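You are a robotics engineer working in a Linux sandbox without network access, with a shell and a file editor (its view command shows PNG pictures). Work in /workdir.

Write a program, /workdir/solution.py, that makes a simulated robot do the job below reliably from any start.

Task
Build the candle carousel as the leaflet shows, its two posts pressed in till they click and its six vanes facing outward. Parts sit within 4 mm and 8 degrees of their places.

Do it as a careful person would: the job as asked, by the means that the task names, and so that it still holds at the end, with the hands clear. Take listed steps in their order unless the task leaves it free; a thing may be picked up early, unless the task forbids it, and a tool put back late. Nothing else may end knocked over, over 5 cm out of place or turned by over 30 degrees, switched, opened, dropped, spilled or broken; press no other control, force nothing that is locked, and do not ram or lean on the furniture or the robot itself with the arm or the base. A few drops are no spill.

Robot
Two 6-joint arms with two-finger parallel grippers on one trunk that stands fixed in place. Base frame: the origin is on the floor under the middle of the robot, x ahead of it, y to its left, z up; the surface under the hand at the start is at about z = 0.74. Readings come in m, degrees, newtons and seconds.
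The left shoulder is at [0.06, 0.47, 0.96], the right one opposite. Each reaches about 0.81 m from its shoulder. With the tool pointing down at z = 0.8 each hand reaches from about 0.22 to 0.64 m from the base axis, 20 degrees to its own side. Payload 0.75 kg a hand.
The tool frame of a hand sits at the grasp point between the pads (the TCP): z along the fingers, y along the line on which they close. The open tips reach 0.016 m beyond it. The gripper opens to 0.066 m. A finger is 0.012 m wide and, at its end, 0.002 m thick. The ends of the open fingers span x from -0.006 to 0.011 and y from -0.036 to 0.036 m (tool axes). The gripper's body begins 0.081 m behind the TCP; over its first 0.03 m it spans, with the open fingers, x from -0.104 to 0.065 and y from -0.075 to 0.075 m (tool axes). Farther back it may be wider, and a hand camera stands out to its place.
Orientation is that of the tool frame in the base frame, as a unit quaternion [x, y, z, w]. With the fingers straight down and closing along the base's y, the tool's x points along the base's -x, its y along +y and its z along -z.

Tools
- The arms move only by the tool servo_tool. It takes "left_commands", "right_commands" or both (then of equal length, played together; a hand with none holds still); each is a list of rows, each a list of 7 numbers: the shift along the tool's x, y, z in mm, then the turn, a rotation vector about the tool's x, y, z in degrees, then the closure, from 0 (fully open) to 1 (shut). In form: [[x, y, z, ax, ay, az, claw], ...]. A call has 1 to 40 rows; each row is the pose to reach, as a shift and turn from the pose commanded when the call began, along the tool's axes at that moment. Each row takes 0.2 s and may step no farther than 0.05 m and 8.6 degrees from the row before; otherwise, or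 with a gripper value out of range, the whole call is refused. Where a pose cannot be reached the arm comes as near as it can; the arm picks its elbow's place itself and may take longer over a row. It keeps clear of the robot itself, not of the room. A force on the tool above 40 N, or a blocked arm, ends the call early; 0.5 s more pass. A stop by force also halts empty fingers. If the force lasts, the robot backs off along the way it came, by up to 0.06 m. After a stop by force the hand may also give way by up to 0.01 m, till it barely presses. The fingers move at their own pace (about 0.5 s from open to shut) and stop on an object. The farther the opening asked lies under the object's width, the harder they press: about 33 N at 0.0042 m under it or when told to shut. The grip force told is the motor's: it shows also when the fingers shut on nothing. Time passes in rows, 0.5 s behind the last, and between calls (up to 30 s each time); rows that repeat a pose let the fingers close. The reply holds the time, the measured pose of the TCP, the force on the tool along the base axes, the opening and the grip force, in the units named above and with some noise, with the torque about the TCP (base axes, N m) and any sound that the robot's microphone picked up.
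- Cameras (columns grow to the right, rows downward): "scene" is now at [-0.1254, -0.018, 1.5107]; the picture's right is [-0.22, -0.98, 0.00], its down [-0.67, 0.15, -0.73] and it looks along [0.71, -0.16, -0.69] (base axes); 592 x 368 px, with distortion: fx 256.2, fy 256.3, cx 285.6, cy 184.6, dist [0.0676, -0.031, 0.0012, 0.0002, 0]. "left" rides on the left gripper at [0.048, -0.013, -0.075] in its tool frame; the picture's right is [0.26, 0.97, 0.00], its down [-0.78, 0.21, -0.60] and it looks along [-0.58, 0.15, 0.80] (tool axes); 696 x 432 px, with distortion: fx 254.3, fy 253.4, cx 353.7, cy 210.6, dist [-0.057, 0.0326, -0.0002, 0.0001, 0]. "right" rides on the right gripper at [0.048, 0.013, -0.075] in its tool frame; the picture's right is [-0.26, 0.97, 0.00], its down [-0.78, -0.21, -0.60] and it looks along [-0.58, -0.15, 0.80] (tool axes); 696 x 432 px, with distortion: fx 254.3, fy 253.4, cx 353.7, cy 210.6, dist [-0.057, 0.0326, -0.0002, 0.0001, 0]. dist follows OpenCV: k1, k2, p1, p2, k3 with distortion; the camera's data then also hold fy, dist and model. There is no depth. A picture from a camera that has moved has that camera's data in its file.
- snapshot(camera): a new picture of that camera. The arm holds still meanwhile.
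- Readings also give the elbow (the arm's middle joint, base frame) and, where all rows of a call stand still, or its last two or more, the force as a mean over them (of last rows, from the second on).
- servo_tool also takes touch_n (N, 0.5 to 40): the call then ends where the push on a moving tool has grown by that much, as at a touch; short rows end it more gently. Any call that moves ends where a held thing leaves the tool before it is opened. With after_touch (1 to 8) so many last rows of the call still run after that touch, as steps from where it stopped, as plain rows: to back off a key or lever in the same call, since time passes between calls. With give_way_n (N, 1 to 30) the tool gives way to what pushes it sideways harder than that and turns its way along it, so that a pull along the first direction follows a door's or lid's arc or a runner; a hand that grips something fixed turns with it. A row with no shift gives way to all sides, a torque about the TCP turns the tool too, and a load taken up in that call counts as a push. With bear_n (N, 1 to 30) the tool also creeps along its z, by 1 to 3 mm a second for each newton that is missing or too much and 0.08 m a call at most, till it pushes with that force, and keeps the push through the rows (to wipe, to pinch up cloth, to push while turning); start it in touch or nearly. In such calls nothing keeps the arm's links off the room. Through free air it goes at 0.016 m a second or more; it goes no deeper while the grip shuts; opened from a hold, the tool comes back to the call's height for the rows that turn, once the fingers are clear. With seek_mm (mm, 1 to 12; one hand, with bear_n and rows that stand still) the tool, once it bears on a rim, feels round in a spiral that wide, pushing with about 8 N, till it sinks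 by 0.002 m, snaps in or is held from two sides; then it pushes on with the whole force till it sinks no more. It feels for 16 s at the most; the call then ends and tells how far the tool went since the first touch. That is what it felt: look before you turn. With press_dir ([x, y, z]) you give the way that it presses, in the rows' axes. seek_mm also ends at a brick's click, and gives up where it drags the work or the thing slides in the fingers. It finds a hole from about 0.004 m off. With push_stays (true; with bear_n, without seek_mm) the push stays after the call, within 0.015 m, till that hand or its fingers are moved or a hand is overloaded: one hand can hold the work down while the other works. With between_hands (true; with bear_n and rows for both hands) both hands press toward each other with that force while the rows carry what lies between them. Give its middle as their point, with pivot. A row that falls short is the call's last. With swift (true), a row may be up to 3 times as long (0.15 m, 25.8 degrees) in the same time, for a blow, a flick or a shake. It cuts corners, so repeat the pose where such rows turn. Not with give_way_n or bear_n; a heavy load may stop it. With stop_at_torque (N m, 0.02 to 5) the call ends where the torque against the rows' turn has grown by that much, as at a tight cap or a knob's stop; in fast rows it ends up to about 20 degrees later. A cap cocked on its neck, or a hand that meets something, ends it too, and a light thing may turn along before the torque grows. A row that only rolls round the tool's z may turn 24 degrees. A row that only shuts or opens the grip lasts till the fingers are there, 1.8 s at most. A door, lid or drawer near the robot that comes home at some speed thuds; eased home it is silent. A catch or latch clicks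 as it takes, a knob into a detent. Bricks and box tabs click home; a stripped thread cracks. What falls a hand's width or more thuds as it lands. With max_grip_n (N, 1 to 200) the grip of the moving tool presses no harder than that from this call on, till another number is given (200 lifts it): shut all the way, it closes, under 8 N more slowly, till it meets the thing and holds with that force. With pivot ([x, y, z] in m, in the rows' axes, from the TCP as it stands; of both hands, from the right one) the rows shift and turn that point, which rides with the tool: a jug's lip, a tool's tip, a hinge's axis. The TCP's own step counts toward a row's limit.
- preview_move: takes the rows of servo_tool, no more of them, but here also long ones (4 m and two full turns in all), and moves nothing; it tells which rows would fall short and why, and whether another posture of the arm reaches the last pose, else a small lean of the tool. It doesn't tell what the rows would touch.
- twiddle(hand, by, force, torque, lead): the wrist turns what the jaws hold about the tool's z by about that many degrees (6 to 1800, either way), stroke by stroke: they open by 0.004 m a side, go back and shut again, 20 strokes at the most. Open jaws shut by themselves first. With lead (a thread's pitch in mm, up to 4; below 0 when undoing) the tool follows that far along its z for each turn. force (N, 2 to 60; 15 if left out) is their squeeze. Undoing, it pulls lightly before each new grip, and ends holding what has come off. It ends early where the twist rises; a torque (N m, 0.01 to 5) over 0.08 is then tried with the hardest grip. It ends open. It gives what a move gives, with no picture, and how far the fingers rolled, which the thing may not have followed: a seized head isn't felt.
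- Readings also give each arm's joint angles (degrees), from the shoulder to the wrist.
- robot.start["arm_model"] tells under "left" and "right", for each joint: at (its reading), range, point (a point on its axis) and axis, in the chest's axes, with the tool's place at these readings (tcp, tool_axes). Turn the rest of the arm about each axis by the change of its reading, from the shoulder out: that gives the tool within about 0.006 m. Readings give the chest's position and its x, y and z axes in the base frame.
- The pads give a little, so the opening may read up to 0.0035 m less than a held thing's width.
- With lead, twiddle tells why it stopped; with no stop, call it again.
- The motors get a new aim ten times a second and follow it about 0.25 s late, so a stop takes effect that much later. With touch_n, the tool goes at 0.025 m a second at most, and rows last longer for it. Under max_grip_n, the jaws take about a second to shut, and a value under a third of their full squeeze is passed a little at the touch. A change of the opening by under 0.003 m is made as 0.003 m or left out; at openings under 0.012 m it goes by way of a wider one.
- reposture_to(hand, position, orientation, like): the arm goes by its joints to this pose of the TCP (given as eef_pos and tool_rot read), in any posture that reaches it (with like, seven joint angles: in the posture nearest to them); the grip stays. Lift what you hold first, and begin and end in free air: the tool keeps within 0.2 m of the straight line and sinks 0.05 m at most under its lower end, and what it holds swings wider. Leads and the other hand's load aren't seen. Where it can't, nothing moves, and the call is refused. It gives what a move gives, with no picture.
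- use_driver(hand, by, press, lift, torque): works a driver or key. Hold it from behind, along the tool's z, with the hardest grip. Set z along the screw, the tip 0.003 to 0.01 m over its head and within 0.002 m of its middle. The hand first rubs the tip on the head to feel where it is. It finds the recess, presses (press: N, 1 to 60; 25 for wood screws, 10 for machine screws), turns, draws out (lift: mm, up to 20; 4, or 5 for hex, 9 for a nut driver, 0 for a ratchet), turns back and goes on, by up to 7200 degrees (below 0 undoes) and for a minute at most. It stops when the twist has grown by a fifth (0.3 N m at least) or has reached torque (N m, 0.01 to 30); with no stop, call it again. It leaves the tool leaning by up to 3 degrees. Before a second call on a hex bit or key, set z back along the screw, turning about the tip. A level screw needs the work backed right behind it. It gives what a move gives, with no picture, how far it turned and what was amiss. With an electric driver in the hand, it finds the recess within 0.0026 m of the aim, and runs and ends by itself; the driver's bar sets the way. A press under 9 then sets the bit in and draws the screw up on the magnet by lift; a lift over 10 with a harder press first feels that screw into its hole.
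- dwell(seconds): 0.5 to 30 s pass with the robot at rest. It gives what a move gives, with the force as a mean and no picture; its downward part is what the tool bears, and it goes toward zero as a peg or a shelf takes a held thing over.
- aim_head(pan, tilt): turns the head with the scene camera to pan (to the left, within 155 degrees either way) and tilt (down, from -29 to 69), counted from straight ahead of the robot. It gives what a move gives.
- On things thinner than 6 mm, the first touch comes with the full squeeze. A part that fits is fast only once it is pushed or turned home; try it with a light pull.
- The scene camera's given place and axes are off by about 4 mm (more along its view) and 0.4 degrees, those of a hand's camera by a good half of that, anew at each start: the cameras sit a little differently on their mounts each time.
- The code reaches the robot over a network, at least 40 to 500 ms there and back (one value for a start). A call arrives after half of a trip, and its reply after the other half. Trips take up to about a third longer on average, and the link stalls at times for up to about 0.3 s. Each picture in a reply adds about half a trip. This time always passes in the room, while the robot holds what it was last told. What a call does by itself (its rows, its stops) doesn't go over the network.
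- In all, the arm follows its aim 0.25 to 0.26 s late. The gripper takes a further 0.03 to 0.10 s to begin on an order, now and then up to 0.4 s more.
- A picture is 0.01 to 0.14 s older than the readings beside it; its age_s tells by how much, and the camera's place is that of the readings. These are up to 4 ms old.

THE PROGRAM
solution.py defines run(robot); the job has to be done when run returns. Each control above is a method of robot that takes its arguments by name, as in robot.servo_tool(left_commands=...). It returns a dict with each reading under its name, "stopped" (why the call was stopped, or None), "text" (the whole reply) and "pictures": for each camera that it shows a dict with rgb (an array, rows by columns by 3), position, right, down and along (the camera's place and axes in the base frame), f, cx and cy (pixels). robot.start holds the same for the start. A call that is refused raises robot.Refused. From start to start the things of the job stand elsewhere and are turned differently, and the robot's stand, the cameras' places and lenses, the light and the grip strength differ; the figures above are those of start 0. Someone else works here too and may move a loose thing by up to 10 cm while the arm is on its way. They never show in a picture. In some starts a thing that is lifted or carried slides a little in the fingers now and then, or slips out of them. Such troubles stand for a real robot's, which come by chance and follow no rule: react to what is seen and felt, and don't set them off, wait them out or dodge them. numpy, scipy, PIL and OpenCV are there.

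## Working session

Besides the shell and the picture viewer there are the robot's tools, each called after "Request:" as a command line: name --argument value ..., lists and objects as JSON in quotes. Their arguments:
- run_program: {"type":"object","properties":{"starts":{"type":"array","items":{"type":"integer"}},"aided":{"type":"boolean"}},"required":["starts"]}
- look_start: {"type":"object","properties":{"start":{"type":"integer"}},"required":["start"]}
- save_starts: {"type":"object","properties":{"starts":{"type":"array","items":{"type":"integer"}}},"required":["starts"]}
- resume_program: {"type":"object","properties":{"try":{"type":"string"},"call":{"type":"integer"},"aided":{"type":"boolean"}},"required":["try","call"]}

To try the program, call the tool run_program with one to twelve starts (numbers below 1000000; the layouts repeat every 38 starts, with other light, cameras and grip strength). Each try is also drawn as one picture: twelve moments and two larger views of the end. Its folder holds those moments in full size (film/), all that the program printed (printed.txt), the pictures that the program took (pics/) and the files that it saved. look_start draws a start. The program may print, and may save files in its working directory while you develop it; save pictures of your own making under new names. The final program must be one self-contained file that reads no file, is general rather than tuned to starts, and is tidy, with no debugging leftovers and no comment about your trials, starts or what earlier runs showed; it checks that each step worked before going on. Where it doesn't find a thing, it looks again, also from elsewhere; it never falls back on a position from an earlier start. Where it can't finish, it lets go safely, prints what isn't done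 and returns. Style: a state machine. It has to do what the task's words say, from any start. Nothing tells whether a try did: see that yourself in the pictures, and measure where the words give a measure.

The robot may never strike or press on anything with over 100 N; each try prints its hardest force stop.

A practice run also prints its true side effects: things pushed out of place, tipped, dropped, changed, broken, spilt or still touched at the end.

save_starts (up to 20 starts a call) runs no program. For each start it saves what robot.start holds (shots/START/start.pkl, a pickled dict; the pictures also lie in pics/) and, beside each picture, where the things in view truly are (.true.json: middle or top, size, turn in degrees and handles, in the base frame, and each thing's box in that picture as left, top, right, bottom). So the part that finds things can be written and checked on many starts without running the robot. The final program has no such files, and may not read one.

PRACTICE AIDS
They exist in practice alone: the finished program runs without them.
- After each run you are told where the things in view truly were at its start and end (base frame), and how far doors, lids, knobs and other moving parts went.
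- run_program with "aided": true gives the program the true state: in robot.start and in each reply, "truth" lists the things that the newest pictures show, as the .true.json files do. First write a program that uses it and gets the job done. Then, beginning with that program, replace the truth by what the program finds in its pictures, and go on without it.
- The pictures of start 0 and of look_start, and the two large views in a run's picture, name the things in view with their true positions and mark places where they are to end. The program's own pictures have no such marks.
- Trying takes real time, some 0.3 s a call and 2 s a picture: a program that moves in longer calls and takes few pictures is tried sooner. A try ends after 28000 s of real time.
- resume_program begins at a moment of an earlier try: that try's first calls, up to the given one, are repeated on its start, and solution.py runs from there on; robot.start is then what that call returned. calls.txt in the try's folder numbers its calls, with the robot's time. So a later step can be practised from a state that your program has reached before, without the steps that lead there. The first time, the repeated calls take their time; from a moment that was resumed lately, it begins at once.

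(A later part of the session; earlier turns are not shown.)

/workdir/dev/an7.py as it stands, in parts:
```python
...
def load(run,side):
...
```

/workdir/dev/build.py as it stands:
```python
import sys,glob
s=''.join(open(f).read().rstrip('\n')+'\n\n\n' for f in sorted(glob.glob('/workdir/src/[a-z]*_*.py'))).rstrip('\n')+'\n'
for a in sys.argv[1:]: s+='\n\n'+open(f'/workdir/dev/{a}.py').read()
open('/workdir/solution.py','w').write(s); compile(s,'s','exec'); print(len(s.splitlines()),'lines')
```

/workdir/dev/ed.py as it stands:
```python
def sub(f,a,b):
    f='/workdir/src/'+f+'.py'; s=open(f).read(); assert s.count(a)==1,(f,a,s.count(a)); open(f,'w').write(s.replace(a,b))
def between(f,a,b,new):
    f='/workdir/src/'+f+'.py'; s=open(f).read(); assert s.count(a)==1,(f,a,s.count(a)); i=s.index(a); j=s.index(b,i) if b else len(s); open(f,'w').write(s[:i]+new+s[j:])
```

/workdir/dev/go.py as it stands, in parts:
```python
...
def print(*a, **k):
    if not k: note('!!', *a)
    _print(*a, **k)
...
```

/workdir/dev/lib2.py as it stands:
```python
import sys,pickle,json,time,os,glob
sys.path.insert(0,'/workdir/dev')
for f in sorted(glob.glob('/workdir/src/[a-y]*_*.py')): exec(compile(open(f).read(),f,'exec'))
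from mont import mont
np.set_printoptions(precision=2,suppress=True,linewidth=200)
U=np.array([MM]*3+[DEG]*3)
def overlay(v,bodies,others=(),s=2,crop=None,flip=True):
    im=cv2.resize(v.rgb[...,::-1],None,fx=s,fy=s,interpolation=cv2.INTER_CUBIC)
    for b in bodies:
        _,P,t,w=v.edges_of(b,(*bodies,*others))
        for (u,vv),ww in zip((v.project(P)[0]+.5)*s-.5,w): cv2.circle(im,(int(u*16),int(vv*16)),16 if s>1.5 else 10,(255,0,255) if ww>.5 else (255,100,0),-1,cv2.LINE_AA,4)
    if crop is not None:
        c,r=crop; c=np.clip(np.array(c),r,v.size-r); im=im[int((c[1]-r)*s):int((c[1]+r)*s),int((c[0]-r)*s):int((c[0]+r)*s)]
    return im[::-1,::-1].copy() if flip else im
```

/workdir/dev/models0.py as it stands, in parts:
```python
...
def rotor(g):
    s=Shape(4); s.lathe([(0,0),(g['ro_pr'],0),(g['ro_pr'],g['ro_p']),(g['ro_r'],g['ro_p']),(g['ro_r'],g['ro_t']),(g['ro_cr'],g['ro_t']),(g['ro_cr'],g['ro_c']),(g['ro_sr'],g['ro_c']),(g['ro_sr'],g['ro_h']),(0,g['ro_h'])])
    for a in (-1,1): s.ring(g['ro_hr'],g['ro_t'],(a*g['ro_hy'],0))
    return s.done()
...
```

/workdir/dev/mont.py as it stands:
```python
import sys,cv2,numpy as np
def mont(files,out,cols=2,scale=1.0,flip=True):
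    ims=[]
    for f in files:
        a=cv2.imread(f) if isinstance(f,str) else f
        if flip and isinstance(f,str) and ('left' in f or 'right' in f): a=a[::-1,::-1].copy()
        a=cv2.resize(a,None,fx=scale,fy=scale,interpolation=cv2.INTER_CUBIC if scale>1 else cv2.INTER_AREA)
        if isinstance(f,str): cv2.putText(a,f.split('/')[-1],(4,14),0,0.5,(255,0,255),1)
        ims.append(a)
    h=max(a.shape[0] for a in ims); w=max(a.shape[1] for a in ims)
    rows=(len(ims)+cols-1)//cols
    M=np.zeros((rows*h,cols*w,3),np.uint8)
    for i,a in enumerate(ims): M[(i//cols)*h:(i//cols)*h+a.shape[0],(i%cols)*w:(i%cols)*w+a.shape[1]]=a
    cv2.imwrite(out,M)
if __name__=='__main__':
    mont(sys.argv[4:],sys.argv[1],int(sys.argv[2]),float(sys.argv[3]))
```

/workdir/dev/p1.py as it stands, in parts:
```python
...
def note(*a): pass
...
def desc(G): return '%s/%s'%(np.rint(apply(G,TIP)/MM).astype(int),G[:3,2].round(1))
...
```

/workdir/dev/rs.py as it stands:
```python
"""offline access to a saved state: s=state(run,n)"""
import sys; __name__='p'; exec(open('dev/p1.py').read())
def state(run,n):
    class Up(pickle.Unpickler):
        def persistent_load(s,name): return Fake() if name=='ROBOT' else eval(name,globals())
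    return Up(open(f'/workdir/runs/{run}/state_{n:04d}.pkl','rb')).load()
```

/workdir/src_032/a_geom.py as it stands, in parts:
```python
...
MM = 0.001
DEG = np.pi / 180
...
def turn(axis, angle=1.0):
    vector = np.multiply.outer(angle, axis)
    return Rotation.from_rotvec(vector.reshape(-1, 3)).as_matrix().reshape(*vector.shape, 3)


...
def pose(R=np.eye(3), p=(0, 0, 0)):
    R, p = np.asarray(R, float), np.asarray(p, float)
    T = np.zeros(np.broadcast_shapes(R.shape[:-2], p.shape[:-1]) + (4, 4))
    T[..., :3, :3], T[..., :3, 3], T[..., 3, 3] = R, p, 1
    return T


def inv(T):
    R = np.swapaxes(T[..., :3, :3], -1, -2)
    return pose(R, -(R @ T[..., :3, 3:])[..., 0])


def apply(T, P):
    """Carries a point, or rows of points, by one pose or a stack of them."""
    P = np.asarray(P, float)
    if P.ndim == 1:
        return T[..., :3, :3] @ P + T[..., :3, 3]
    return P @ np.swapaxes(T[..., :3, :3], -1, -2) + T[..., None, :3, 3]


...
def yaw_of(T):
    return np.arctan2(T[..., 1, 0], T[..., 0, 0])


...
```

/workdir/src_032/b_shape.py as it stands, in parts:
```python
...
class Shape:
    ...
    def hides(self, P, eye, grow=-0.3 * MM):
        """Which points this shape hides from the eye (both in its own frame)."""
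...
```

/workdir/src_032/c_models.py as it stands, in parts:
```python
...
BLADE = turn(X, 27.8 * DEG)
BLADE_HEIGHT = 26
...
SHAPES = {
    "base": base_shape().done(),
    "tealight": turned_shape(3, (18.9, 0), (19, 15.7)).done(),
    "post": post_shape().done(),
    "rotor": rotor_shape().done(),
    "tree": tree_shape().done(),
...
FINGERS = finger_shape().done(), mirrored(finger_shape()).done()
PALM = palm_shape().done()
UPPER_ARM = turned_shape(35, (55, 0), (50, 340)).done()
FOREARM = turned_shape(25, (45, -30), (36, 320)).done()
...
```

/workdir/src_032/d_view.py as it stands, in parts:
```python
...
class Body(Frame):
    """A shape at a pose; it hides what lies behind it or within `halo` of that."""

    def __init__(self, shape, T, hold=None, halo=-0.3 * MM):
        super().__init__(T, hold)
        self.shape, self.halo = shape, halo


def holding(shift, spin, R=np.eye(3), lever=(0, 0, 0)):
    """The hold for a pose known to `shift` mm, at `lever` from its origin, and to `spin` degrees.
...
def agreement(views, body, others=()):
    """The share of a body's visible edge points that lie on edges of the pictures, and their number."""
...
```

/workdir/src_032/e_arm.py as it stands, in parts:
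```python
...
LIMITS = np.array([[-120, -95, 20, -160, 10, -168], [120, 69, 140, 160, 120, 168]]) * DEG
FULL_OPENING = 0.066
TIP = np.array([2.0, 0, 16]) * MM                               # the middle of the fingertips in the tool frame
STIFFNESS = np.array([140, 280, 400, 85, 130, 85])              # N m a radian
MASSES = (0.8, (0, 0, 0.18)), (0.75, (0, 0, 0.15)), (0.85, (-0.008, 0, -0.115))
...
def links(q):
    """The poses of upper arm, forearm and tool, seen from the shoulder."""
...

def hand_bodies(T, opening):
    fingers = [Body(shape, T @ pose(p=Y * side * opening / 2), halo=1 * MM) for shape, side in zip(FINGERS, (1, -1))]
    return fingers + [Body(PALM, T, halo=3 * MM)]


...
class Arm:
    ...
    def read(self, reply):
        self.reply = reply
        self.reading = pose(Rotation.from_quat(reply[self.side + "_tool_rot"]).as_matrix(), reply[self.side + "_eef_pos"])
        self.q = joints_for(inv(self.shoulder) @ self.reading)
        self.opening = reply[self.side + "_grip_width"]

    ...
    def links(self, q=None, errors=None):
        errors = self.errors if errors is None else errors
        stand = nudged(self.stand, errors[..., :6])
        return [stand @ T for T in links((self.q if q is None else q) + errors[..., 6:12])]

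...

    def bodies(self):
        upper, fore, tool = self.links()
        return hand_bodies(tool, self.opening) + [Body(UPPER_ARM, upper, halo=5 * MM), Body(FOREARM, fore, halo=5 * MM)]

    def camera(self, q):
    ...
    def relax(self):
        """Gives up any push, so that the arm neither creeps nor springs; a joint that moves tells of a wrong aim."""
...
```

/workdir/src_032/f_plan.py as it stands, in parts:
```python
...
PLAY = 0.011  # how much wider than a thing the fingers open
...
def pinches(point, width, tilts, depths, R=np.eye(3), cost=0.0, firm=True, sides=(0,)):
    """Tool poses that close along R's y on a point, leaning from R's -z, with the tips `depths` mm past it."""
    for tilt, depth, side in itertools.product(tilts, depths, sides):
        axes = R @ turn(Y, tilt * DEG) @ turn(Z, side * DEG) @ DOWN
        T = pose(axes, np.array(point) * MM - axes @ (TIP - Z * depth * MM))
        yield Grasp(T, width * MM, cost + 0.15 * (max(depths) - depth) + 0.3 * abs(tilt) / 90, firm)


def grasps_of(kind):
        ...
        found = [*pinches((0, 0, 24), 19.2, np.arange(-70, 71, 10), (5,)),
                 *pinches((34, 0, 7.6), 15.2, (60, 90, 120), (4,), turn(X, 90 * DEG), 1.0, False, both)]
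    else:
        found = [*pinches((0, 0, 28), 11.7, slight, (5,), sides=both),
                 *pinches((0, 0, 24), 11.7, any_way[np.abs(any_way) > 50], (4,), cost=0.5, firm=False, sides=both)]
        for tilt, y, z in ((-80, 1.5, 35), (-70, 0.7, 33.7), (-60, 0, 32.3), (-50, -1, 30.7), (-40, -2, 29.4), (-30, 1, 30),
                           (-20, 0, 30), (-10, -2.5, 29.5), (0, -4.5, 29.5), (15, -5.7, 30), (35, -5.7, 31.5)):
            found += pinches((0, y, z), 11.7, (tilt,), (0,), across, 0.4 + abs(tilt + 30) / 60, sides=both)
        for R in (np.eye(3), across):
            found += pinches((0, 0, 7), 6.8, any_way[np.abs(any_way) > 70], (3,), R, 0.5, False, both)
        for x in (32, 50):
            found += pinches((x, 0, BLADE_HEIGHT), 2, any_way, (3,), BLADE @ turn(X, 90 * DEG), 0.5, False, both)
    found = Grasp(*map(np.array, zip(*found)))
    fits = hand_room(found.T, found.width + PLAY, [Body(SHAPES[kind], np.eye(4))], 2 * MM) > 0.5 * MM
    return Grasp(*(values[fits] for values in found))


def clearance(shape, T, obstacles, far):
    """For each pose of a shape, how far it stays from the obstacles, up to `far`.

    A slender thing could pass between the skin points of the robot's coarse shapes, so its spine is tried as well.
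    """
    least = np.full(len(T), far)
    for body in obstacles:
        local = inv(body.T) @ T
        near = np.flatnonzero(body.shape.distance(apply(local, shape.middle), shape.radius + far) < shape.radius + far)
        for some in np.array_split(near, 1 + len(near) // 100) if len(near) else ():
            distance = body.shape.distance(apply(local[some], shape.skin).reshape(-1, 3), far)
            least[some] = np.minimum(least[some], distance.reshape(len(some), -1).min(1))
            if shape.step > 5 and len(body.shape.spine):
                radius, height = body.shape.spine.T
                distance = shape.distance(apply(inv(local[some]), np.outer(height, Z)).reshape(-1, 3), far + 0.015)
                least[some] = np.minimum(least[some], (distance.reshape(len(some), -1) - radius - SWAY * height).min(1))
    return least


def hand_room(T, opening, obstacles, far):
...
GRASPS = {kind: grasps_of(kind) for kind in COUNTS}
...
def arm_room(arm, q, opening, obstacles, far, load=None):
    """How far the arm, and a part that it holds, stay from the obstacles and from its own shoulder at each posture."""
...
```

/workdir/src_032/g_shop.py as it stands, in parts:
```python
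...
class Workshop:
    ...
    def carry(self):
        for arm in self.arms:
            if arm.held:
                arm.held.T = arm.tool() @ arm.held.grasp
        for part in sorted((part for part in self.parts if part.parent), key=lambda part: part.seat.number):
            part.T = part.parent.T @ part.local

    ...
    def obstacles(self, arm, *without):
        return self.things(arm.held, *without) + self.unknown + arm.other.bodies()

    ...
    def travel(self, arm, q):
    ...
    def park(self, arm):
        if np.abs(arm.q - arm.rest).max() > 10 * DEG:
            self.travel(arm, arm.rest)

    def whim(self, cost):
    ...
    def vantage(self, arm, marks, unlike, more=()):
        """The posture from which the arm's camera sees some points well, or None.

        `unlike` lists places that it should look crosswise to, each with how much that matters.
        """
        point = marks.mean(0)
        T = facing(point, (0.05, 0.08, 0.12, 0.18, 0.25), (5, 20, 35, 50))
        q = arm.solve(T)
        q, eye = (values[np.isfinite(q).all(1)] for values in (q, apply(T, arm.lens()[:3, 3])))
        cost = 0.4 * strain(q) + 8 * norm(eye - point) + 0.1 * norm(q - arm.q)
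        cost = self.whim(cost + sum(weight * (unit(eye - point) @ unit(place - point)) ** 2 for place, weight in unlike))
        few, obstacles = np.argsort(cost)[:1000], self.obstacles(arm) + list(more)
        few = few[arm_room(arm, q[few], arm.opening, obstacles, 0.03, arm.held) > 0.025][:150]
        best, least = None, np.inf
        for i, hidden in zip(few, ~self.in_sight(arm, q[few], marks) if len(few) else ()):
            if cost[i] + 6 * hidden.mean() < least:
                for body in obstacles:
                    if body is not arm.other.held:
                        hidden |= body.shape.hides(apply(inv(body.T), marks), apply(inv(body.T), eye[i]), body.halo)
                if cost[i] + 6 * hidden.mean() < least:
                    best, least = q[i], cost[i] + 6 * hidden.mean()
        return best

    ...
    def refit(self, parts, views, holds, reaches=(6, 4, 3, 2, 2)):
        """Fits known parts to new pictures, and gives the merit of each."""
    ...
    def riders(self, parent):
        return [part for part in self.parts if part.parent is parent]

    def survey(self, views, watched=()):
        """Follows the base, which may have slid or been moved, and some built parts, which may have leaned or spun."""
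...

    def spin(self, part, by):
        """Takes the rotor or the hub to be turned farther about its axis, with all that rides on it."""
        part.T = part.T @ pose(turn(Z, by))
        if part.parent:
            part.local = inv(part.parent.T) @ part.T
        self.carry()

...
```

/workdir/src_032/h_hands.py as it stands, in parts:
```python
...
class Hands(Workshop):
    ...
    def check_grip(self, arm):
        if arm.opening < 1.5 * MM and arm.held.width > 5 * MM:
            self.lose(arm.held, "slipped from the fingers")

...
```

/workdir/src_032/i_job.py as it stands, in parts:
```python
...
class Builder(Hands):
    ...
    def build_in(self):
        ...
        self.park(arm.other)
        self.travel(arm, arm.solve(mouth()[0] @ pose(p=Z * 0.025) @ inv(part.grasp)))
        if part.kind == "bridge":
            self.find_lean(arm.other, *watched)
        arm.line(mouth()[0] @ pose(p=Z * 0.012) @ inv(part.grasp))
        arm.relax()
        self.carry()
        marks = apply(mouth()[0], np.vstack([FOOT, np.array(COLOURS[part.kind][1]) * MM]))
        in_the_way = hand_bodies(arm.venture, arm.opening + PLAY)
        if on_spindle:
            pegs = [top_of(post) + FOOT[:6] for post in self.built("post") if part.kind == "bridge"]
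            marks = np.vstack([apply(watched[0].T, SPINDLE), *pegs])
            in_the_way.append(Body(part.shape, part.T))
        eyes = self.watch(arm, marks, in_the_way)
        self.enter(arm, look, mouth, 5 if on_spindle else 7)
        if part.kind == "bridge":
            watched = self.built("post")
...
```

```bash
cd /workdir; cat > /tmp/e.py <<'E'
exec(open('/workdir/dev/ed.py').read())
sub('d_view','''    """A shape at a pose; it hides what lies behind it or within `halo` of that."""

    def __init__(self, shape, T, hold=None, halo=-0.3 * MM):
        super().__init__(T, hold)
        self.shape, self.halo = shape, halo
''','''    """A shape at a pose; it hides what lies behind it or within `halo` of that, and is given an extra `berth`."""

    def __init__(self, shape, T, hold=None, halo=-0.3 * MM, berth=0.0):
        super().__init__(T, hold)
        self.shape, self.halo, self.berth = shape, halo, berth
''')
sub('e_arm','''def hand_bodies(T, opening):
    fingers = [Body(shape, T @ pose(p=Y * side * opening / 2), halo=1 * MM) for shape, side in zip(FINGERS, (1, -1))]
    return fingers + [Body(PALM, T, halo=3 * MM)]
''','''def hand_bodies(T, opening, berth=0.0):
    fingers = [Body(shape, T @ pose(p=Y * side * opening / 2), None, 1 * MM, berth) for shape, side in zip(FINGERS, (1, -1))]
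    return fingers + [Body(PALM, T, None, 3 * MM, berth)]
''')
sub('e_arm','''    def bodies(self):
        upper, fore, tool = self.links()
        return hand_bodies(tool, self.opening) + [Body(UPPER_ARM, upper, halo=5 * MM), Body(FOREARM, fore, halo=5 * MM)]
''','''    def bodies(self, berth=0.0):
        upper, fore, tool = self.links()
        limbs = [Body(UPPER_ARM, upper, None, 5 * MM, berth), Body(FOREARM, fore, None, 5 * MM, berth)]
        return hand_bodies(tool, self.opening, berth) + limbs
''')
sub('e_arm','''FULL_OPENING = 0.066
''','''FULL_OPENING = 0.066
BERTH = 0.017                                                   # the robot's own guard keeps its arms this far apart
''')
sub('f_plan','''        local = inv(body.T) @ T
        near = np.flatnonzero(body.shape.distance(apply(local, shape.middle), shape.radius + far) < shape.radius + far)
        for some in np.array_split(near, 1 + len(near) // 100) if len(near) else ():
            distance = body.shape.distance(apply(local[some], shape.skin).reshape(-1, 3), far)
''','''        local, span = inv(body.T) @ T, shape.radius + far + body.berth
        near = np.flatnonzero(body.shape.distance(apply(local, shape.middle), span) < span)
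        for some in np.array_split(near, 1 + len(near) // 100) if len(near) else ():
            distance = body.shape.distance(apply(local[some], shape.skin).reshape(-1, 3), far + body.berth) - body.berth
''')
sub('g_shop','self.unknown + arm.other.bodies()','self.unknown + arm.other.bodies(BERTH)')
sub('i_job','hand_bodies(arm.venture, arm.opening + PLAY)','hand_bodies(arm.venture, arm.opening + PLAY, BERTH)')
sub('g_shop','''        if np.abs(arm.q - arm.rest).max() > 10 * DEG:
            self.travel(arm, arm.rest)
''','''        """Takes an arm to its rest; the other one goes first where it stands in the way and has the freer way itself."""
        if np.abs(arm.q - arm.rest).max() > 10 * DEG:
            own, other = (arm_room(each, np.linspace(each.q, each.rest, 16), each.opening, each.other.bodies(), 0.02).min()
                          for each in (arm, arm.other))
            if own < min(other - 0.01, 0):
                self.travel(arm.other, arm.other.rest)
            self.travel(arm, arm.rest)
''')
sub('g_shop','''                    if body is not arm.other.held:
                        hidden |= body.shape.hides(apply(inv(body.T), marks), apply(inv(body.T), eye[i]), body.halo)
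''','''                    if body is not arm.other.held:
                        local = apply(inv(body.T), marks)
                        outside = body.shape.distance(local, MM) > 0
                        hidden |= outside & body.shape.hides(local, apply(inv(body.T), eye[i]), body.halo)
''')
sub('g_shop','''    def spin(self, part, by):''','''    def find_turn(self, rotor, views):
        """Sees closely how the rotor is turned, by fitting its trees from one guess after another; gives their merit."""
        trees, fits = self.riders(rotor), []
        for tree in trees:
            tree.local = tree.seat.T
        self.survey(views, [rotor])
        first = rotor.local
        for guess in sorted(range(-88, 89, 8), key=abs):
            rotor.local = first @ pose(turn(Z, guess * DEG))
            self.carry()
            self.refit([rotor], views, [holding(0.3, (0.3, 0.3, 6))])
            shares, counts = np.array([agreement(views, tree, self.parts) for tree in trees]).T
            fits.append((shares @ counts / (counts.sum() + 10), rotor.local))
            if fits[-1][0] > 0.75:
                break
        merit, rotor.local = max(fits, key=lambda found: found[0])
        self.carry()
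        note("  turn", yaw_of(rotor.T) / DEG, merit, len(fits))
        return merit

    def spin(self, part, by):''')
sub('i_job','''        for arm in self.arms:
            arm.relax()
            if arm.held:
                self.check_grip(arm)''','''        for arm in self.arms:
            with contextlib.suppress(Trouble):
                arm.relax()
            if arm.held:
                self.check_grip(arm)''')
E
python /tmp/e.py; cat dev/p1.py | head -30; cat dev/dry2.py | head -70
```

```text
exec(open('dev/lib2.py').read())
def note(*a): pass
class Fake:
    start=pickle.load(open('shots/3/start.pkl','rb'))
def staged(by,upto,bx=.48,spin=0):
    """a builder with all seats before `upto` filled and the racked parts at home"""
    s=Builder(Fake()); s.deck.T=inv(pose(p=(bx,by,MAT_HEIGHT))); s.unknown=[]; s.kit.shape=BENCH
    for a in s.arms: a.stand=s.deck.T@a.shoulder; a.q=a.rest
    for seat in SEATS[:upto]:
        p=Part(seat.kind,s.home(seat)@pose(turn(Z,spin*(seat.kind in PERIODS)))); p.seat,p.parent,p.clicked=seat,s.parent_of(seat),True; p.local=inv(p.parent.T)@p.T; s.parts.append(p)
    for kind in ('post','tree','bridge','rotor'):
        for *at,_ in RACKED[kind][:COUNTS[kind]-len(s.built(kind))]: s.parts.append(Part(kind,pose(p=np.array(at)*MM)))
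    if not s.built('hub'): s.parts.append(Part('hub',pose(p=(.015,.175,0))))
    return s
def desc(G): return '%s/%s'%(np.rint(apply(G,TIP)/MM).astype(int),G[:3,2].round(1))
def chain(s,kind,part,verbose=True):
    grasps,spins=GRASPS[kind],SYMMETRY[kind]; goals=s.goals(part,True); later,where=s.prospects(kind,goals); best=(np.inf,)
    for a,arm in enumerate(s.arms):
        c=reaching(arm,part.T@spins,grasps,RISE,s.things(part)); t=c+later[a][:,None]; i,k=np.unravel_index(np.argmin(t),t.shape)
        if t[i,k]<best[0]: best=(t[i,k],a,i,c[i,k])
    if len(best)==1: return 'none'
    tot,a,i,c=best; out='%.1f pick %s %.1f %s'%(tot,'LR'[a],c,desc(grasps.T[i])); pairs=pairings(kind)[0].min(2); spin=goals[where[a,i]][1].spin
    for _ in range(3):
        p=HANDOVER+grasps.cost[i]+pairs[i]+later[1-a]
        if p.min()<=later[a,i]+1e-9: j=np.argmin(p); out+=' >%.1f %s'%(pairs[i,j],desc(grasps.T[j])); a,i=1-a,j
    return out+' end %.1f spin %d'%(later[a,i],spin/DEG)
if __name__=='__main__':
  for kind,upto in eval(sys.argv[1]):
    for by in (-.158,-.108,-.058,-.008,.042):
        s=staged(by,upto); t=time.time(); print(kind,upto,by,chain(s,kind,s.loose(kind)[-1]),'%.0fs'%(time.time()-t))
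"""dry2.py RUN N: goes on dry from a saved state as it is"""
exec(open('dev/dry.py').read().split("if sys.argv[0]")[0])
S=state(sys.argv[1],int(sys.argv[2])); t=time.time()
for p in S.parts+[S.base]: p.stance=None
S.setbacks=0; S.state='choose'; S.run(); print('calls',CALLS,'cpu %.0f'%(time.time()-t))
```

```bash
cd /workdir; for r in 59 48; do grep -n "fingers missed" -B9 runs/032_start$r/notes.txt | sed -E 's/ +/ /g' | grep -v -E "at 12|== |deliver [0-9i]" | cut -c1-190 | head -40; done
```

```text
561-meet 1.358 [-114.92 158.23 104.51] [ 62.36 38.89 67.5 12.83 42.49 -56.71] [-27.13 50.02 84.21 -68.1 89.96 57.49]
562- holds 0.81 0.001 [47.6 -0.31 25.71] [-0.86 0.45 0.25]
563- sees vane [-0.55 -1.17 -0.81 -2.57 0.55 -0.41] 0.78 105
565- sees vane [ 0.03 0.17 -0.28 -0.11 0.04 -0.74] 0.79 98
566- at 0 [ 0.11 -0.69 0.74]
567- closed 0.011 [-0.59 -0.38 -0.04 -0.36 -0.13 1.08]
568:!! deliver: the fingers missed a vane
--
574-meet 1.395 [-114.92 158.23 104.51] [ 61.81 38.01 69.38 15.33 40.99 -59.36] [-27.13 50.03 84.2 -68.1 89.96 57.5 ]
575- holds 0.79 0.001 [48.27 -2.07 25.09] [-0.84 0.47 0.26]
576- sees vane [-1.06 -1.69 -0.53 -1.52 1.14 0.05] 0.76 105
578- sees vane [ 0.11 -0.01 -0.12 0.26 -0.35 -0.64] 0.81 98
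579- at 0 [ 0.51 -0.06 1.76]
580- closed 0.011 [-1.21 -0.74 -0.62 -0.47 0.6 0.43]
581:!! deliver: the fingers missed a vane
--
587-meet 1.319 [-114.92 158.23 104.51] [ 61.89 38.26 68.78 14.87 41.59 -58.75] [-27.13 50.03 84.2 -68.1 89.96 57.51]
588- holds 0.81 0.001 [48.23 -1.61 25.3 ] [-0.85 0.46 0.26]
589- sees vane [-1.05 -1.6 -0.81 -1.92 1.1 -0.3 ] 0.77 105
591- sees vane [ 0.07 0.06 0.23 0.13 -0.2 -0.37] 0.82 99
592- at 0 [0.66 0.19 1.2 ]
593- closed 0.011 [-0.57 -0.49 -0.55 -0.46 0.31 0.62]
594:!! deliver: the fingers missed a vane
--
600-meet 1.937 [-110.68 143.08 189.19] [ 76.87 41.7 54.37 -40.02 60.92 -7.39] [-32.02 46.2 63.1 -53.86 101.57 66.62]
601- holds 0.72 0.001 [48.33 -1.72 25.45] [-0.85 0.47 0.26]
602- sees vane [-0.56 -0.43 -0.15 -0.51 0.75 -0.65] 0.79 105
604- sees vane [-0.11 0.15 -0.03 0.61 -0.68 0.03] 0.82 99
605- at 0 [0.67 0.61 0.47]
606- closed 0.011 [ 0.78 0.01 -1.04 -0.86 0.68 -0.02]
607:!! deliver: the fingers missed a vane
636-meet 1.620 [-112.16 238.73 117.22] [ 71.48 38.28 72.94 -31.97 34.41 -11.1 ] [-28.51 57.81 60.93 -66.4 104.44 74.94]
637- holds 0.77 0.001 [49.02 1.62 26.8 ] [-0.65 0.66 0.36]
638- sees vane [-1.35 -0.7 0.23 -1.07 0.5 -1.23] 0.85 106
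640- sees vane [ 0.59 -0.05 0.15 0.21 -0.24 -0.02] 0.85 100
641- at 0 [1.08 1.25 1.37]
642- closed 0.011 [-1.12 -0.16 -1.6 -0.55 0.28 -0.27]
643:!! deliver: the fingers missed a vane
```

```bash
cd /workdir; sed -n 550,562p runs/032_start59/notes.txt | sed -E 's/ +/ /g' | cut -c1-200; sed -n 607,625p runs/032_start59/notes.txt | sed -E 's/ +/ /g' | cut -c1-160; grep -n "def vane_shape" -A10 src/c_models.py; cat > /tmp/t.py <<'E'
import pickle,re
L=pickle.load(open('runs/032_start59/log.pkl','rb'))
ns=[int(m[2]) for m in (re.match(r'== (\w+) n=(\d+)',l) for l in open('runs/032_start59/notes.txt')) if m and m[1]=='mend']
print(ns)
for n,name,kw,o in L['calls']:
    if ns[-5]-7<n<=ns[-5]: print(n,name,{k:(len(v),v[-1][-1]) if isinstance(v,list) else v for k,v in kw.items()},o.get('left_grip_width'),o.get('right_grip_width'))
E
python /tmp/t.py
```

```text
== choose n=1132 t=2107.9 cpu=399
== fetch n=1132 t=2107.9 cpu=399
fetch vane right 10.551 [ -6.56 -140.35 7.49] [47.4 1.33 26.7 ] [-0.87 0.44 0.23] [ 0.27 0.73 -0.63]
 sees vane [-0.41 -1.25 0.73 1.65 0.85 0.25] 0.78 116
 at 12 [-1.32 0.24 -1.7 ]
 sees vane [ 0.66 0.1 -0.04 0.73 0.59 0.24] 0.81 114
 at 0 [0.96 1.22 0.38]
 closed 0.001 [ 0.41 0.99 1.18 -0.22 0.2 -0.4 ]
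 holds 0.80 0.001 [47.12 -0. 25.9 ] [-0.86 0.45 0.25]
== deliver n=1144 t=2131.6 cpu=400
deliver inf 8.324
meet 1.358 [-114.92 158.23 104.51] [ 62.36 38.89 67.5 12.83 42.49 -56.71] [-27.13 50.02 84.21 -68.1 89.96 57.49]
 holds 0.81 0.001 [47.6 -0.31 25.71] [-0.86 0.45 0.25]
!! deliver: the fingers missed a vane
== mend n=1216 t=2259.1 cpu=410
 holds 0.78 0.001 [48.16 -1.45 25.49] [-0.85 0.47 0.26]
== choose n=1220 t=2262.7 cpu=410
== deliver n=1220 t=2262.7 cpu=410
deliver inf 8.987
meet 1.645 [-110.68 143.08 189.19] [ 76.97 42.31 53.21 -39.95 61.9 -7.32] [-32.02 46.2 63.1 -53.86 101.57 66.62]
 holds 0.73 0.001 [48.19 -1.42 25.45] [-0.85 0.47 0.25]
 sees vane [-0.74 -1.4 -0.42 2.45 -0.96 -2.28] 0.70 101
 at 12 [2.66 3.03 3.23]
 at 12 [ 0.16 0.45 -0.37]
 sees vane [ 0.13 -0.02 -0.07 0.02 0.21 -0.52] 0.58 97
 at 0 [ 0.01 -0.45 -0.32]
 closed 0.006 [ 0.58 0.34 0.29 0.23 -0.4 0.93]
 holds 0.64 0.006 [ 0.38 -2.46 8.08] [-0.01 -0.84 0.54]
== deliver n=1241 t=2300.3 cpu=413
deliver inf 6.560
meet 2.190 [-106.52 184.02 205.82] [-22.8 31.39 98.28 -76.18 86.1 -81.6 ] [58.2 35.62 62.8 14.43 41.61 90.19]
 holds 0.83 0.006 [ 0.41 -2.38 7.96] [-0.01 -0.84 0.54]
103:def vane_shape():
104-    s = Shape(2.5)
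105-    s.box(-3.4, 3.4, -3.4, 3.4, 0, 15.1, hidden=("top",))
106-    s.box(-5.75, 5.75, -5.75, 5.75, 15.1, 35)
107-    half = [(5.75, 5.2), (56.7, 18), (61.6, 17.6), (65.8, 14.6), (68, 10.2)]
108-    s.prism([(x, -w) for x, w in half] + half[::-1], -1.3, 1.3, BLADE, (0, 0, BLADE_HEIGHT), hidden=(9,))
109-    return s
110-
111-
112-SWEEP = turned_shape(20, (104, 14), (104, 38)).done()  # the room that the vanes take as the hub turns
113-KIT, BENCH = bench_shape(base_shape()), bench_shape(Shape(5))
[279, 307, 905, 1159, 1177, 1196, 1216, 1304]
1153 servo_tool {'left_commands': (3, 0.48030303030303034)} 0.0339 0.0013
1154 servo_tool {'left_commands': (2, 0.48030303030303034)} 0.0339 0.0013
1155 servo_tool {'left_commands': (2, 0.48030303030303034)} 0.0339 0.0013
1156 snapshot {'camera': 'left'} None None
1157 servo_tool {'left_commands': (2, 1.0), 'max_grip_n': 200} 0.0108 0.0013
1158 servo_tool {'left_commands': (2, 0.48030303030303034), 'max_grip_n': 200} 0.0348 0.0013
1159 servo_tool {'left_commands': (6, 0.48030303030303034)} 0.0348 0.0013
```

```bash
cd /workdir; python dev/build.py >/dev/null; head -12 dev/lib2.py | cut -c1-200; cat > /tmp/t.py <<'E'
exec(open('dev/rs.py').read())
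for kind,g in GRASPS.items():
    body=[Body(SHAPES[kind],np.eye(4))]
    def room(w,T): return np.min([clearance(sh,T@pose(p=side*np.outer(w/2,Y)),body,5*MM) for sh,side in zip(FINGERS,(1,-1))],0)
    r=room(g.width+3*MM,g.T)
    r2=np.min([room(g.width+3*MM,g.T@pose(p=np.array(d)*MM)) for d in ((1.5,0,1),(-1.5,0,1))],0)
    print(kind,len(r),'<0:',(r<0).sum(),'<0 shifted:',(r2<0).sum())
    if kind in('vane','hub','bridge','tree'):
        for i in np.flatnonzero(r2<0)[::1+(r2<0).sum()//14]: print('   ',desc(g.T[i]),g.width[i].round(4),g.firm[i],(r[i]/MM).round(1),(r2[i]/MM).round(1))
E
OMP_NUM_THREADS=1 python /tmp/t.py 2>&1 | tail -60 | cut -c1-200
```

```text
import sys,pickle,json,time,os,glob
sys.path.insert(0,'/workdir/dev')
for f in sorted(glob.glob('/workdir/src/[a-y]*_*.py')): exec(compile(open(f).read(),f,'exec'))
from mont import mont
np.set_printoptions(precision=2,suppress=True,linewidth=200)
U=np.array([MM]*3+[DEG]*3)
def overlay(v,bodies,others=(),s=2,crop=None,flip=True):
    im=cv2.resize(v.rgb[...,::-1],None,fx=s,fy=s,interpolation=cv2.INTER_CUBIC)
    for b in bodies:
        _,P,t,w=v.edges_of(b,(*bodies,*others))
        for (u,vv),ww in zip((v.project(P)[0]+.5)*s-.5,w): cv2.circle(im,(int(u*16),int(vv*16)),16 if s>1.5 else 10,(255,0,255) if ww>.5 else (255,100,0),-1,cv2.LINE_AA,4)
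    if crop is not None:
tealight 57 <0: 0 <0 shifted: 0
post 62 <0: 36 <0 shifted: 37
rotor 18 <0: 12 <0 shifted: 12
tree 105 <0: 25 <0 shifted: 31
    [ 1  0 46]/[0.2 0.  1. ] 0.013 True -0.1 -0.3
    [ 4  0 44]/[0.8 0.  0.6] 0.013 True -0.2 -0.1
    [ 5  0 42]/[1.  0.  0.2] 0.013 True 0.4 -0.2
    [ 5  0 39]/[ 0.9  0.  -0.3] 0.013 True 0.1 -0.6
    [ 3  0 37]/[ 0.6  0.  -0.8] 0.013 True -0.2 -0.3
    [-2  0 36]/[-0.3  0.  -0.9] 0.013 True 0.4 -0.3
    [-4  0 38]/[-0.8  0.  -0.6] 0.013 True -0.1 -0.9
    [-5  0 40]/[-1.   0.  -0.2] 0.013 True -1.0 -0.9
    [-5  0 43]/[-0.9  0.   0.3] 0.013 True -0.5 -0.4
    [-3  0 45]/[-0.6  0.   0.8] 0.013 True -0.8 -1.0
    [-1  0 46]/[-0.2  0.   1. ] 0.013 True -0.2 -0.6
bridge 104 <0: 0 <0 shifted: 0
hub 20 <0: 0 <0 shifted: 6
    [ 4  0 21]/[ 0.9  0.  -0.5] 0.0192 True 1.5 -0.3
    [ 4  0 21]/[ 0.8  0.  -0.6] 0.0192 True 1.4 -0.4
    [ 3  0 20]/[ 0.6  0.  -0.8] 0.0192 True 1.4 -0.3
    [-3  0 20]/[-0.6  0.  -0.8] 0.0192 True 1.4 -0.3
    [-4  0 21]/[-0.8  0.  -0.6] 0.0192 True 1.4 -0.4
    [-4  0 21]/[-0.9  0.  -0.5] 0.0192 True 1.5 -0.3
vane 162 <0: 9 <0 shifted: 31
    [-4  0 25]/[-0.8  0.  -0.6] 0.0117 True -1.0 -1.3
    [-4  0 23]/[-1.   0.  -0.2] 0.0117 False -1.2 -1.1
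    [ 0  1 35]/[ 0.   1.  -0.2] 0.0117 True 1.6 -0.2
    [ 0  0 32]/[ 0.   0.9 -0.5] 0.0117 True 1.3 -0.3
    [ 0 -1 31]/[ 0.   0.8 -0.6] 0.0117 True 1.2 -0.2
    [ 0 -4 29]/[ 0.  0. -1.] 0.0117 True 1.3 -0.3
    [ 0 -6 30]/[-0.  -0.3 -1. ] 0.0117 True 1.2 -0.6
    [3 0 8]/[1.  0.  0.2] 0.0068 False 0.7 -0.3
    [0 3 8]/[0.  1.  0.2] 0.0068 False 0.7 -0.4
    [ 0 -3  6]/[-0.  -1.  -0.2] 0.0068 False 0.3 -0.2
    [34 -2 25]/[ 0.6 -0.7 -0.4] 0.002 False -1.4 -2.2
```

```bash
cd /workdir; cat > /tmp/e.py <<'E'
exec(open('/workdir/dev/ed.py').read())
sub('f_plan','''        for R in (np.eye(3), across):
            found += pinches((0, 0, 7), 6.8, any_way[np.abs(any_way) > 70], (3,), R, 0.5, False, both)
        for x in (32, 50):
            found += pinches((x, 0, BLADE_HEIGHT), 2, any_way, (3,), BLADE @ turn(X, 90 * DEG), 0.5, False, both)
''','''        for R, tilt in itertools.product((np.eye(3), across), any_way[np.abs(any_way) > 70]):
            found += pinches((0, 0, min(abs(tilt) / 20, 7)), 6.8, (tilt,), (3,), R, 0.5, False, both)
        for x in (32, 50):
            found += pinches((x, 0, BLADE_HEIGHT), 2, any_way, (3,), BLADE @ turn(X, 90 * DEG), 0.5, False, both)
''')
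sub('f_plan','''    fits = hand_room(found.T, found.width + PLAY, [Body(SHAPES[kind], np.eye(4))], 2 * MM) > 0.5 * MM
    return''','''    itself = [Body(SHAPES[kind], np.eye(4))]
    fits = hand_room(found.T, found.width + PLAY, itself, 2 * MM) > 0.5 * MM
    fits &= (found.width > 0.01) | (hand_room(found.T, found.width + 3 * MM, itself, 2 * MM) > 0.6 * MM)
    return''')
E
python /tmp/e.py; OMP_NUM_THREADS=1 python /tmp/t.py 2>&1 | sed -n '/^vane/,$p' | cut -c1-200; python dev/nv.py 032_start59 215 330 -v | cut -c1-220 | head -70
```

```text
vane 161 <0: 5 <0 shifted: 21
    [-4  0 25]/[-0.8  0.  -0.6] 0.0117 True -1.0 -1.3
    [-4  0 23]/[-1.   0.  -0.2] 0.0117 False -1.1 -1.3
    [-4  0 25]/[-1.   0.   0.2] 0.0117 False -1.3 -1.1
    [ 0  1 35]/[ 0.   1.  -0.2] 0.0117 True 1.6 -0.2
    [ 0  1 34]/[ 0.   0.9 -0.3] 0.0117 True 1.5 -0.3
    [ 0  0 32]/[ 0.   0.9 -0.5] 0.0117 True 1.3 -0.3
    [ 0 -1 31]/[ 0.   0.8 -0.6] 0.0117 True 1.2 -0.2
    [ 0 -2 29]/[ 0.   0.2 -1. ] 0.0117 True 1.3 -0.1
    [ 0 -4 29]/[ 0.  0. -1.] 0.0117 True 1.3 -0.3
    [ 0 -6 30]/[-0.  -0.3 -1. ] 0.0117 True 1.2 -0.6
    [ 0 -6 32]/[-0.  -0.6 -0.8] 0.0117 True 1.3 -0.5

deliver 0 inf
 above [0.9 -0.7 15] [0.5 0.3 -0.1 -0.2 0.5 0.1] 0.7 [-1.4 0.2 -0.9]
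 peck 0 3.5 [0.9 0.1 5.5]
 peck 0 -3.5 [3.1 -5.2 0.8] [0.5 0.3 -0.1 -0.2 0.5 0.1] 0.7 [-1.4 0.2 -0.9]
 above [3.8 -6 12.4] [1.6 0.3 -0.8 -0.2 1.3 0.1] 0.7 [-1.4 0.2 -0.8]
 peck 0 3.5 [1.4 -0.1 4.6]
 peck 0 3.5 [0.7 0.8 4.5]
 peck 0 -3.5 [0.1 -0.3 -2.7] [-0.9 0.5 0.2 -0.1 -0.9 0.2] 0.8 [-1 0.3 -0.6]
 push [0.4 -0.5 1.9] [-0.4 -1.6 -0.1] [0.3 0.6 -0.1 -0.4 0.3 0.2] 0.8 [-1.2 0.4 -0.7]
 rests [-1.3 0.4 0.3 0.4 1.4 0] 0.8 232 [0.1 71.7 7.4] [-0.2 0.2 57.3] base (np.float64(0.9), 154) [-0.9 0.3 0.2 -0.1 0.1 -1]
 seated post [-0.2 -0.6 1.9 -0.1 -0.3 -15.1]
#255 click:
press left 0.4 [0.3 -0.2 -0.9]
 sees post [1.8 -1.1 0.15 -0.62 -0.89 -0.01] 0.74 120
 at 12 [-0.4 1.6 0]
 sees post [-0.80 0.57 -0.18 0.29 0.45 0] 0.69 108
 at 0 [-2.2 -1.1 0.5]
 at 12 [-3.2 0.2 -3.3]
 sees post [-0.77 0.42 -0.16 0.20 0.42 0] 0.72 108
 at 0 [-0.9 -0.8 -2.4]
 bear 6 [-0.5 0.8 -0.1] [-0.1, 0.1, 1.9]
 bear 13 [-1.9 1.6 -3.1] [0.6, 0.1, 10.3]
 bear 20 [-4.2 4.1 -14.6] [0.6, 0.1, 13.1]
 rests [0.2 -0.1 -0.5 0.1 0.1 0] 0.7 118 [3 68.5 6.6] [-0.2 0.2 57.3] base (np.float64(0.9), 111) [0.8 -2.7 0.1 0 0 -1.6]
!! click: a post did not click
#279 mend:
#281 click:
press right 0.8 [0.3 0.5 -0.8]
 sees post [-0.43 0.29 0.17 0.13 0.37 0] 0.78 87
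 at 12 [0.6 0.4 1.9]
 sees post [-0.44 -0.40 -0.04 -0.31 0.36 0] 0.75 78
 at 0 [0.7 -1.7 -1.2]
 at 12 [-2.1 -1.4 -2.6]
 sees post [-0.33 0.01 -0.04 -0.01 0.26 0] 0.74 80
 at 0 [-0.2 2.8 -0.3]
 at 12 [-1.6 -0.1 -3.5]
 sees post [0.53 0.18 -0.09 -0.01 -0.16 0] 0.76 79
 at 0 [-1 -0.1 -0.3]
 bear 6 [0.2 -0.1 -1.7] [1.3, 1.1, 1.6]
 bear 13 [-0.3 -0.7 -2.1] [-1.2, -0.7, 7.1]
 bear 20 [-0.9 -1.1 -3.1] [1.8, 3.0, 18]
 [307] servo_tool: stopped in row 4 (right hand): the force on the tool passed its limit at 40 N (the readings are from after the stop); the commanded pose is now the measured one
!! click: the right arm was stopped: stopped in row 4 (right hand): the force on the tool passed its limit at 40 N (the readings are from after the stop); the commanded pose is now the measured one
#307 mend:
#310 click:
press left 1.1 [0.4 0 -0.9]
 sees post [1.6 0.28 0.18 0.15 -0.82 0.01] 0.74 119
 at 12 [-0.7 0.2 -0.7]
 sees post [-0.14 0.04 0.22 -0.01 -0.03 0] 0.77 107
 at 0 [-0.5 -2.3 0.4]
 at 12 [-0.8 0.2 -1.9]
 sees post [-0.04 0.03 0.21 -0.01 -0.08 0] 0.77 110
 at 0 [-1.5 -1.9 0]
 at 12 [-0.5 -0.1 -1.2]
 sees post [-0.04 -0.01 0.15 -0.02 -0.04 0] 0.75 112
 at 0 [-2 -0.9 -1.2]
 bear 6 [1.9 -2.9 1.4] [6.2, -8.6, 7.2]
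 bear 13 [1 -4 1.5] [-2.1, 3.5, 4]
 [335] servo_tool: heard: snap
 bear 20 [0.9 -2.5 0.2] [4.5, -4.9, 16]
```

```bash
cd /workdir; for r in 131 61 54; do echo "== $r"; python dev/nv.py 032_start$r 0 2000 | grep -o -E "#[0-9]+ [a-z_]+:|fetch [a-z]+|b\[[-0-9. ]*\]|!! .*" | tr '\n' ' ' | sed -E 's/#([0-9]+) fetch: fetch/\n\1/g' | cut -c1-240 | head -24; echo; done
```

```text
== 131
#0 look_round: #4 take_stock: 
43 tealight b[-1.2 -0.6 0.1] 
76 tealight b[-1.1 -0.4 0.1] 
107 tealight b[-0.8 -2.6 -0.8] 
207 tealight #207 make_way: #219 set_down: b[0.4 -3.2 -0.5] 
231 tealight #231 make_way: #241 set_down: b[0.4 -3.2 -0.5] !! set_down: a post did not stay where it was put #251 mend: #253 seek: 
262 tealight #279 set_down: b[-0.3 -3.1 -0.9] 
293 tealight b[-0.6 -2.5 -0.3] 
332 post b[0.2 -2.3 0] #381 click: 
398 post b[0.2 -2.2 -0.1] #438 click: 
460 rotor b[-1 -1.7 -0.2] 
502 tree 
517 tree b[-1 -1.4 -0.2] 
562 tree 
578 tree b[-1.2 -1.7 -0.1] #624 align: 
639 bridge b[-1.4 -2.4 0.2] 
749 hub b[1.4 -4.8 -0.8] 
807 vane b[1.4 -4.9 -0.8] 
852 vane b[1.2 -4.8 -1.1] 
905 vane b[9.2 -14 -2.5] 
981 vane b[9.7 -14.8 -2.9] 
1029 vane !! fetch: a vane escaped the fingers #1043 mend: #1045 seek: 
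1054 vane b[11.7 -16 -1.2] 
1155 vane #1155 make_way: #1155 prise: fetch vane b[11.6 -17.6 -2.6] #1230 inspect: #1242 align: #1252 inspect: #1263 align: #1273 inspect: #1284 align: #1297 inspect: #1309 align: #1318 inspect: #1330 wind_up: !! The carousel is built. 

== 61
#0 look_round: #4 take_stock: 
63 tealight b[3.1 3 -0.6] 
164 tealight !! build_in: a tealight sticks on its way in #239 mend: #243 set_down: b[3.5 4.8 -1] 
260 tealight b[5.4 5.3 -0.2] 
312 tealight b[5.8 7.5 -0.9] 
410 tealight b[6.3 7.3 -1] 
447 post b[7 6.7 -1.2] #487 click: 
505 post b[6.7 6.3 -1.6] #563 click: 
581 rotor b[7.1 6.4 -1.3] 
642 tree 
657 tree b[7.1 6.4 -1.1] 
697 tree 
714 tree b[7.1 6.6 -1.4] !! build_in: a tree does not sit in its place #757 mend: 
760 tree b[7.1 6.3 -1.3] #794 align: 
809 bridge !! build_in: something is in the right hand's way #909 mend: !! build_in: a bridge cannot be made out in the fingers #929 mend: !! build_in: a bridge cannot be made out in the fingers #946 mend: !! deliver: the fingers missed a b
1007 bridge !! build_in: a bridge does not find its way in #1119 mend: !! build_in: a bridge does not find its way in #1183 mend: b[6.8 5.1 -1.2] 
1244 hub b[6.9 5.4 -1.1] 
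1283 vane b[6.8 5.8 -1] 
1320 vane b[7.4 5 -1] 
1358 vane b[7.4 5 -1] 
1396 vane b[6.9 5.2 -0.9] 
1433 vane b[6.8 5.8 -1.4] 
1535 vane b[6.9 5.8 -1.1] #1608 inspect: #1620 wind_up: !! The carousel is built. 

== 54
#0 look_round: #4 take_stock: 
43 tealight b[-0.1 -0.5 0.1] 
87 tealight b[-1.5 -1.1 0.2] 
136 tealight b[-1.6 -0.9 0.3] 
178 tealight #178 make_way: #189 set_down: b[-1.2 -2.2 0.5] 
201 tealight b[-0.9 -1.8 0] 
250 post b[-1.7 -1.1 0.5] #286 click: b[-1.7 -1.4 0.6] !! click: a post did not click #307 mend: #309 click: 
326 post b[-3 -2.3 1] #378 click: 
401 rotor b[-2.9 -2 1] 
439 tree b[-3.1 -2 0.9] 
491 tree 
506 tree b[-2.7 -2.2 0.8] #580 align: 
600 bridge !! build_in: something is in the right hand's way #666 mend: !! build_in: a bridge does not find its way in #740 mend: !! build_in: a bridge does not find its way in #821 mend: b[-2.5 -4.5 0.9] 
893 hub b[-2.5 -4 1.1] 
943 vane !! build_in: something is in the right hand's way #978 mend: b[-3.8 -5.6 1.1] 
1007 vane b[-3.5 -5.8 0.9] 
1057 vane !! fetch: a vane is not where it was #1061 mend: #1063 seek: 
1072 vane b[-3.3 -5.7 1.3] 
1121 vane b[-3.3 -5.9 1.2] 
1191 vane b[-2.7 -5.9 1.5] 
1266 vane b[-2.4 -6.3 0.6] #1347 inspect: #1359 align: #1374 inspect: #1385 wind_up: !! The carousel is built. 
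```

```bash
cd /workdir; ls runs/032_start131 | grep -v state_ | head; ls runs/032_start131/film | head -20
```

```text
calls.txt
film
film.png
log.pkl
notes.txt
pics
printed.txt
solution.py
00_0s.png
01_44s.png
02_159s.png
03_249s.png
04_389s.png
05_622s.png
06_960s.png
07_1213s.png
08_1492s.png
09_1840s.png
10_2519s.png
11_2845s.png
Run 026: vanes work (x-pinch direct, or handovers). inspect/align/wind_up added; next = full runs. dev/rs.py: state(run,n) offline
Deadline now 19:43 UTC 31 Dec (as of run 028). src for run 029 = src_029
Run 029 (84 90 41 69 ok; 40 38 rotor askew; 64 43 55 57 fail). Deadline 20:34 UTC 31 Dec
```

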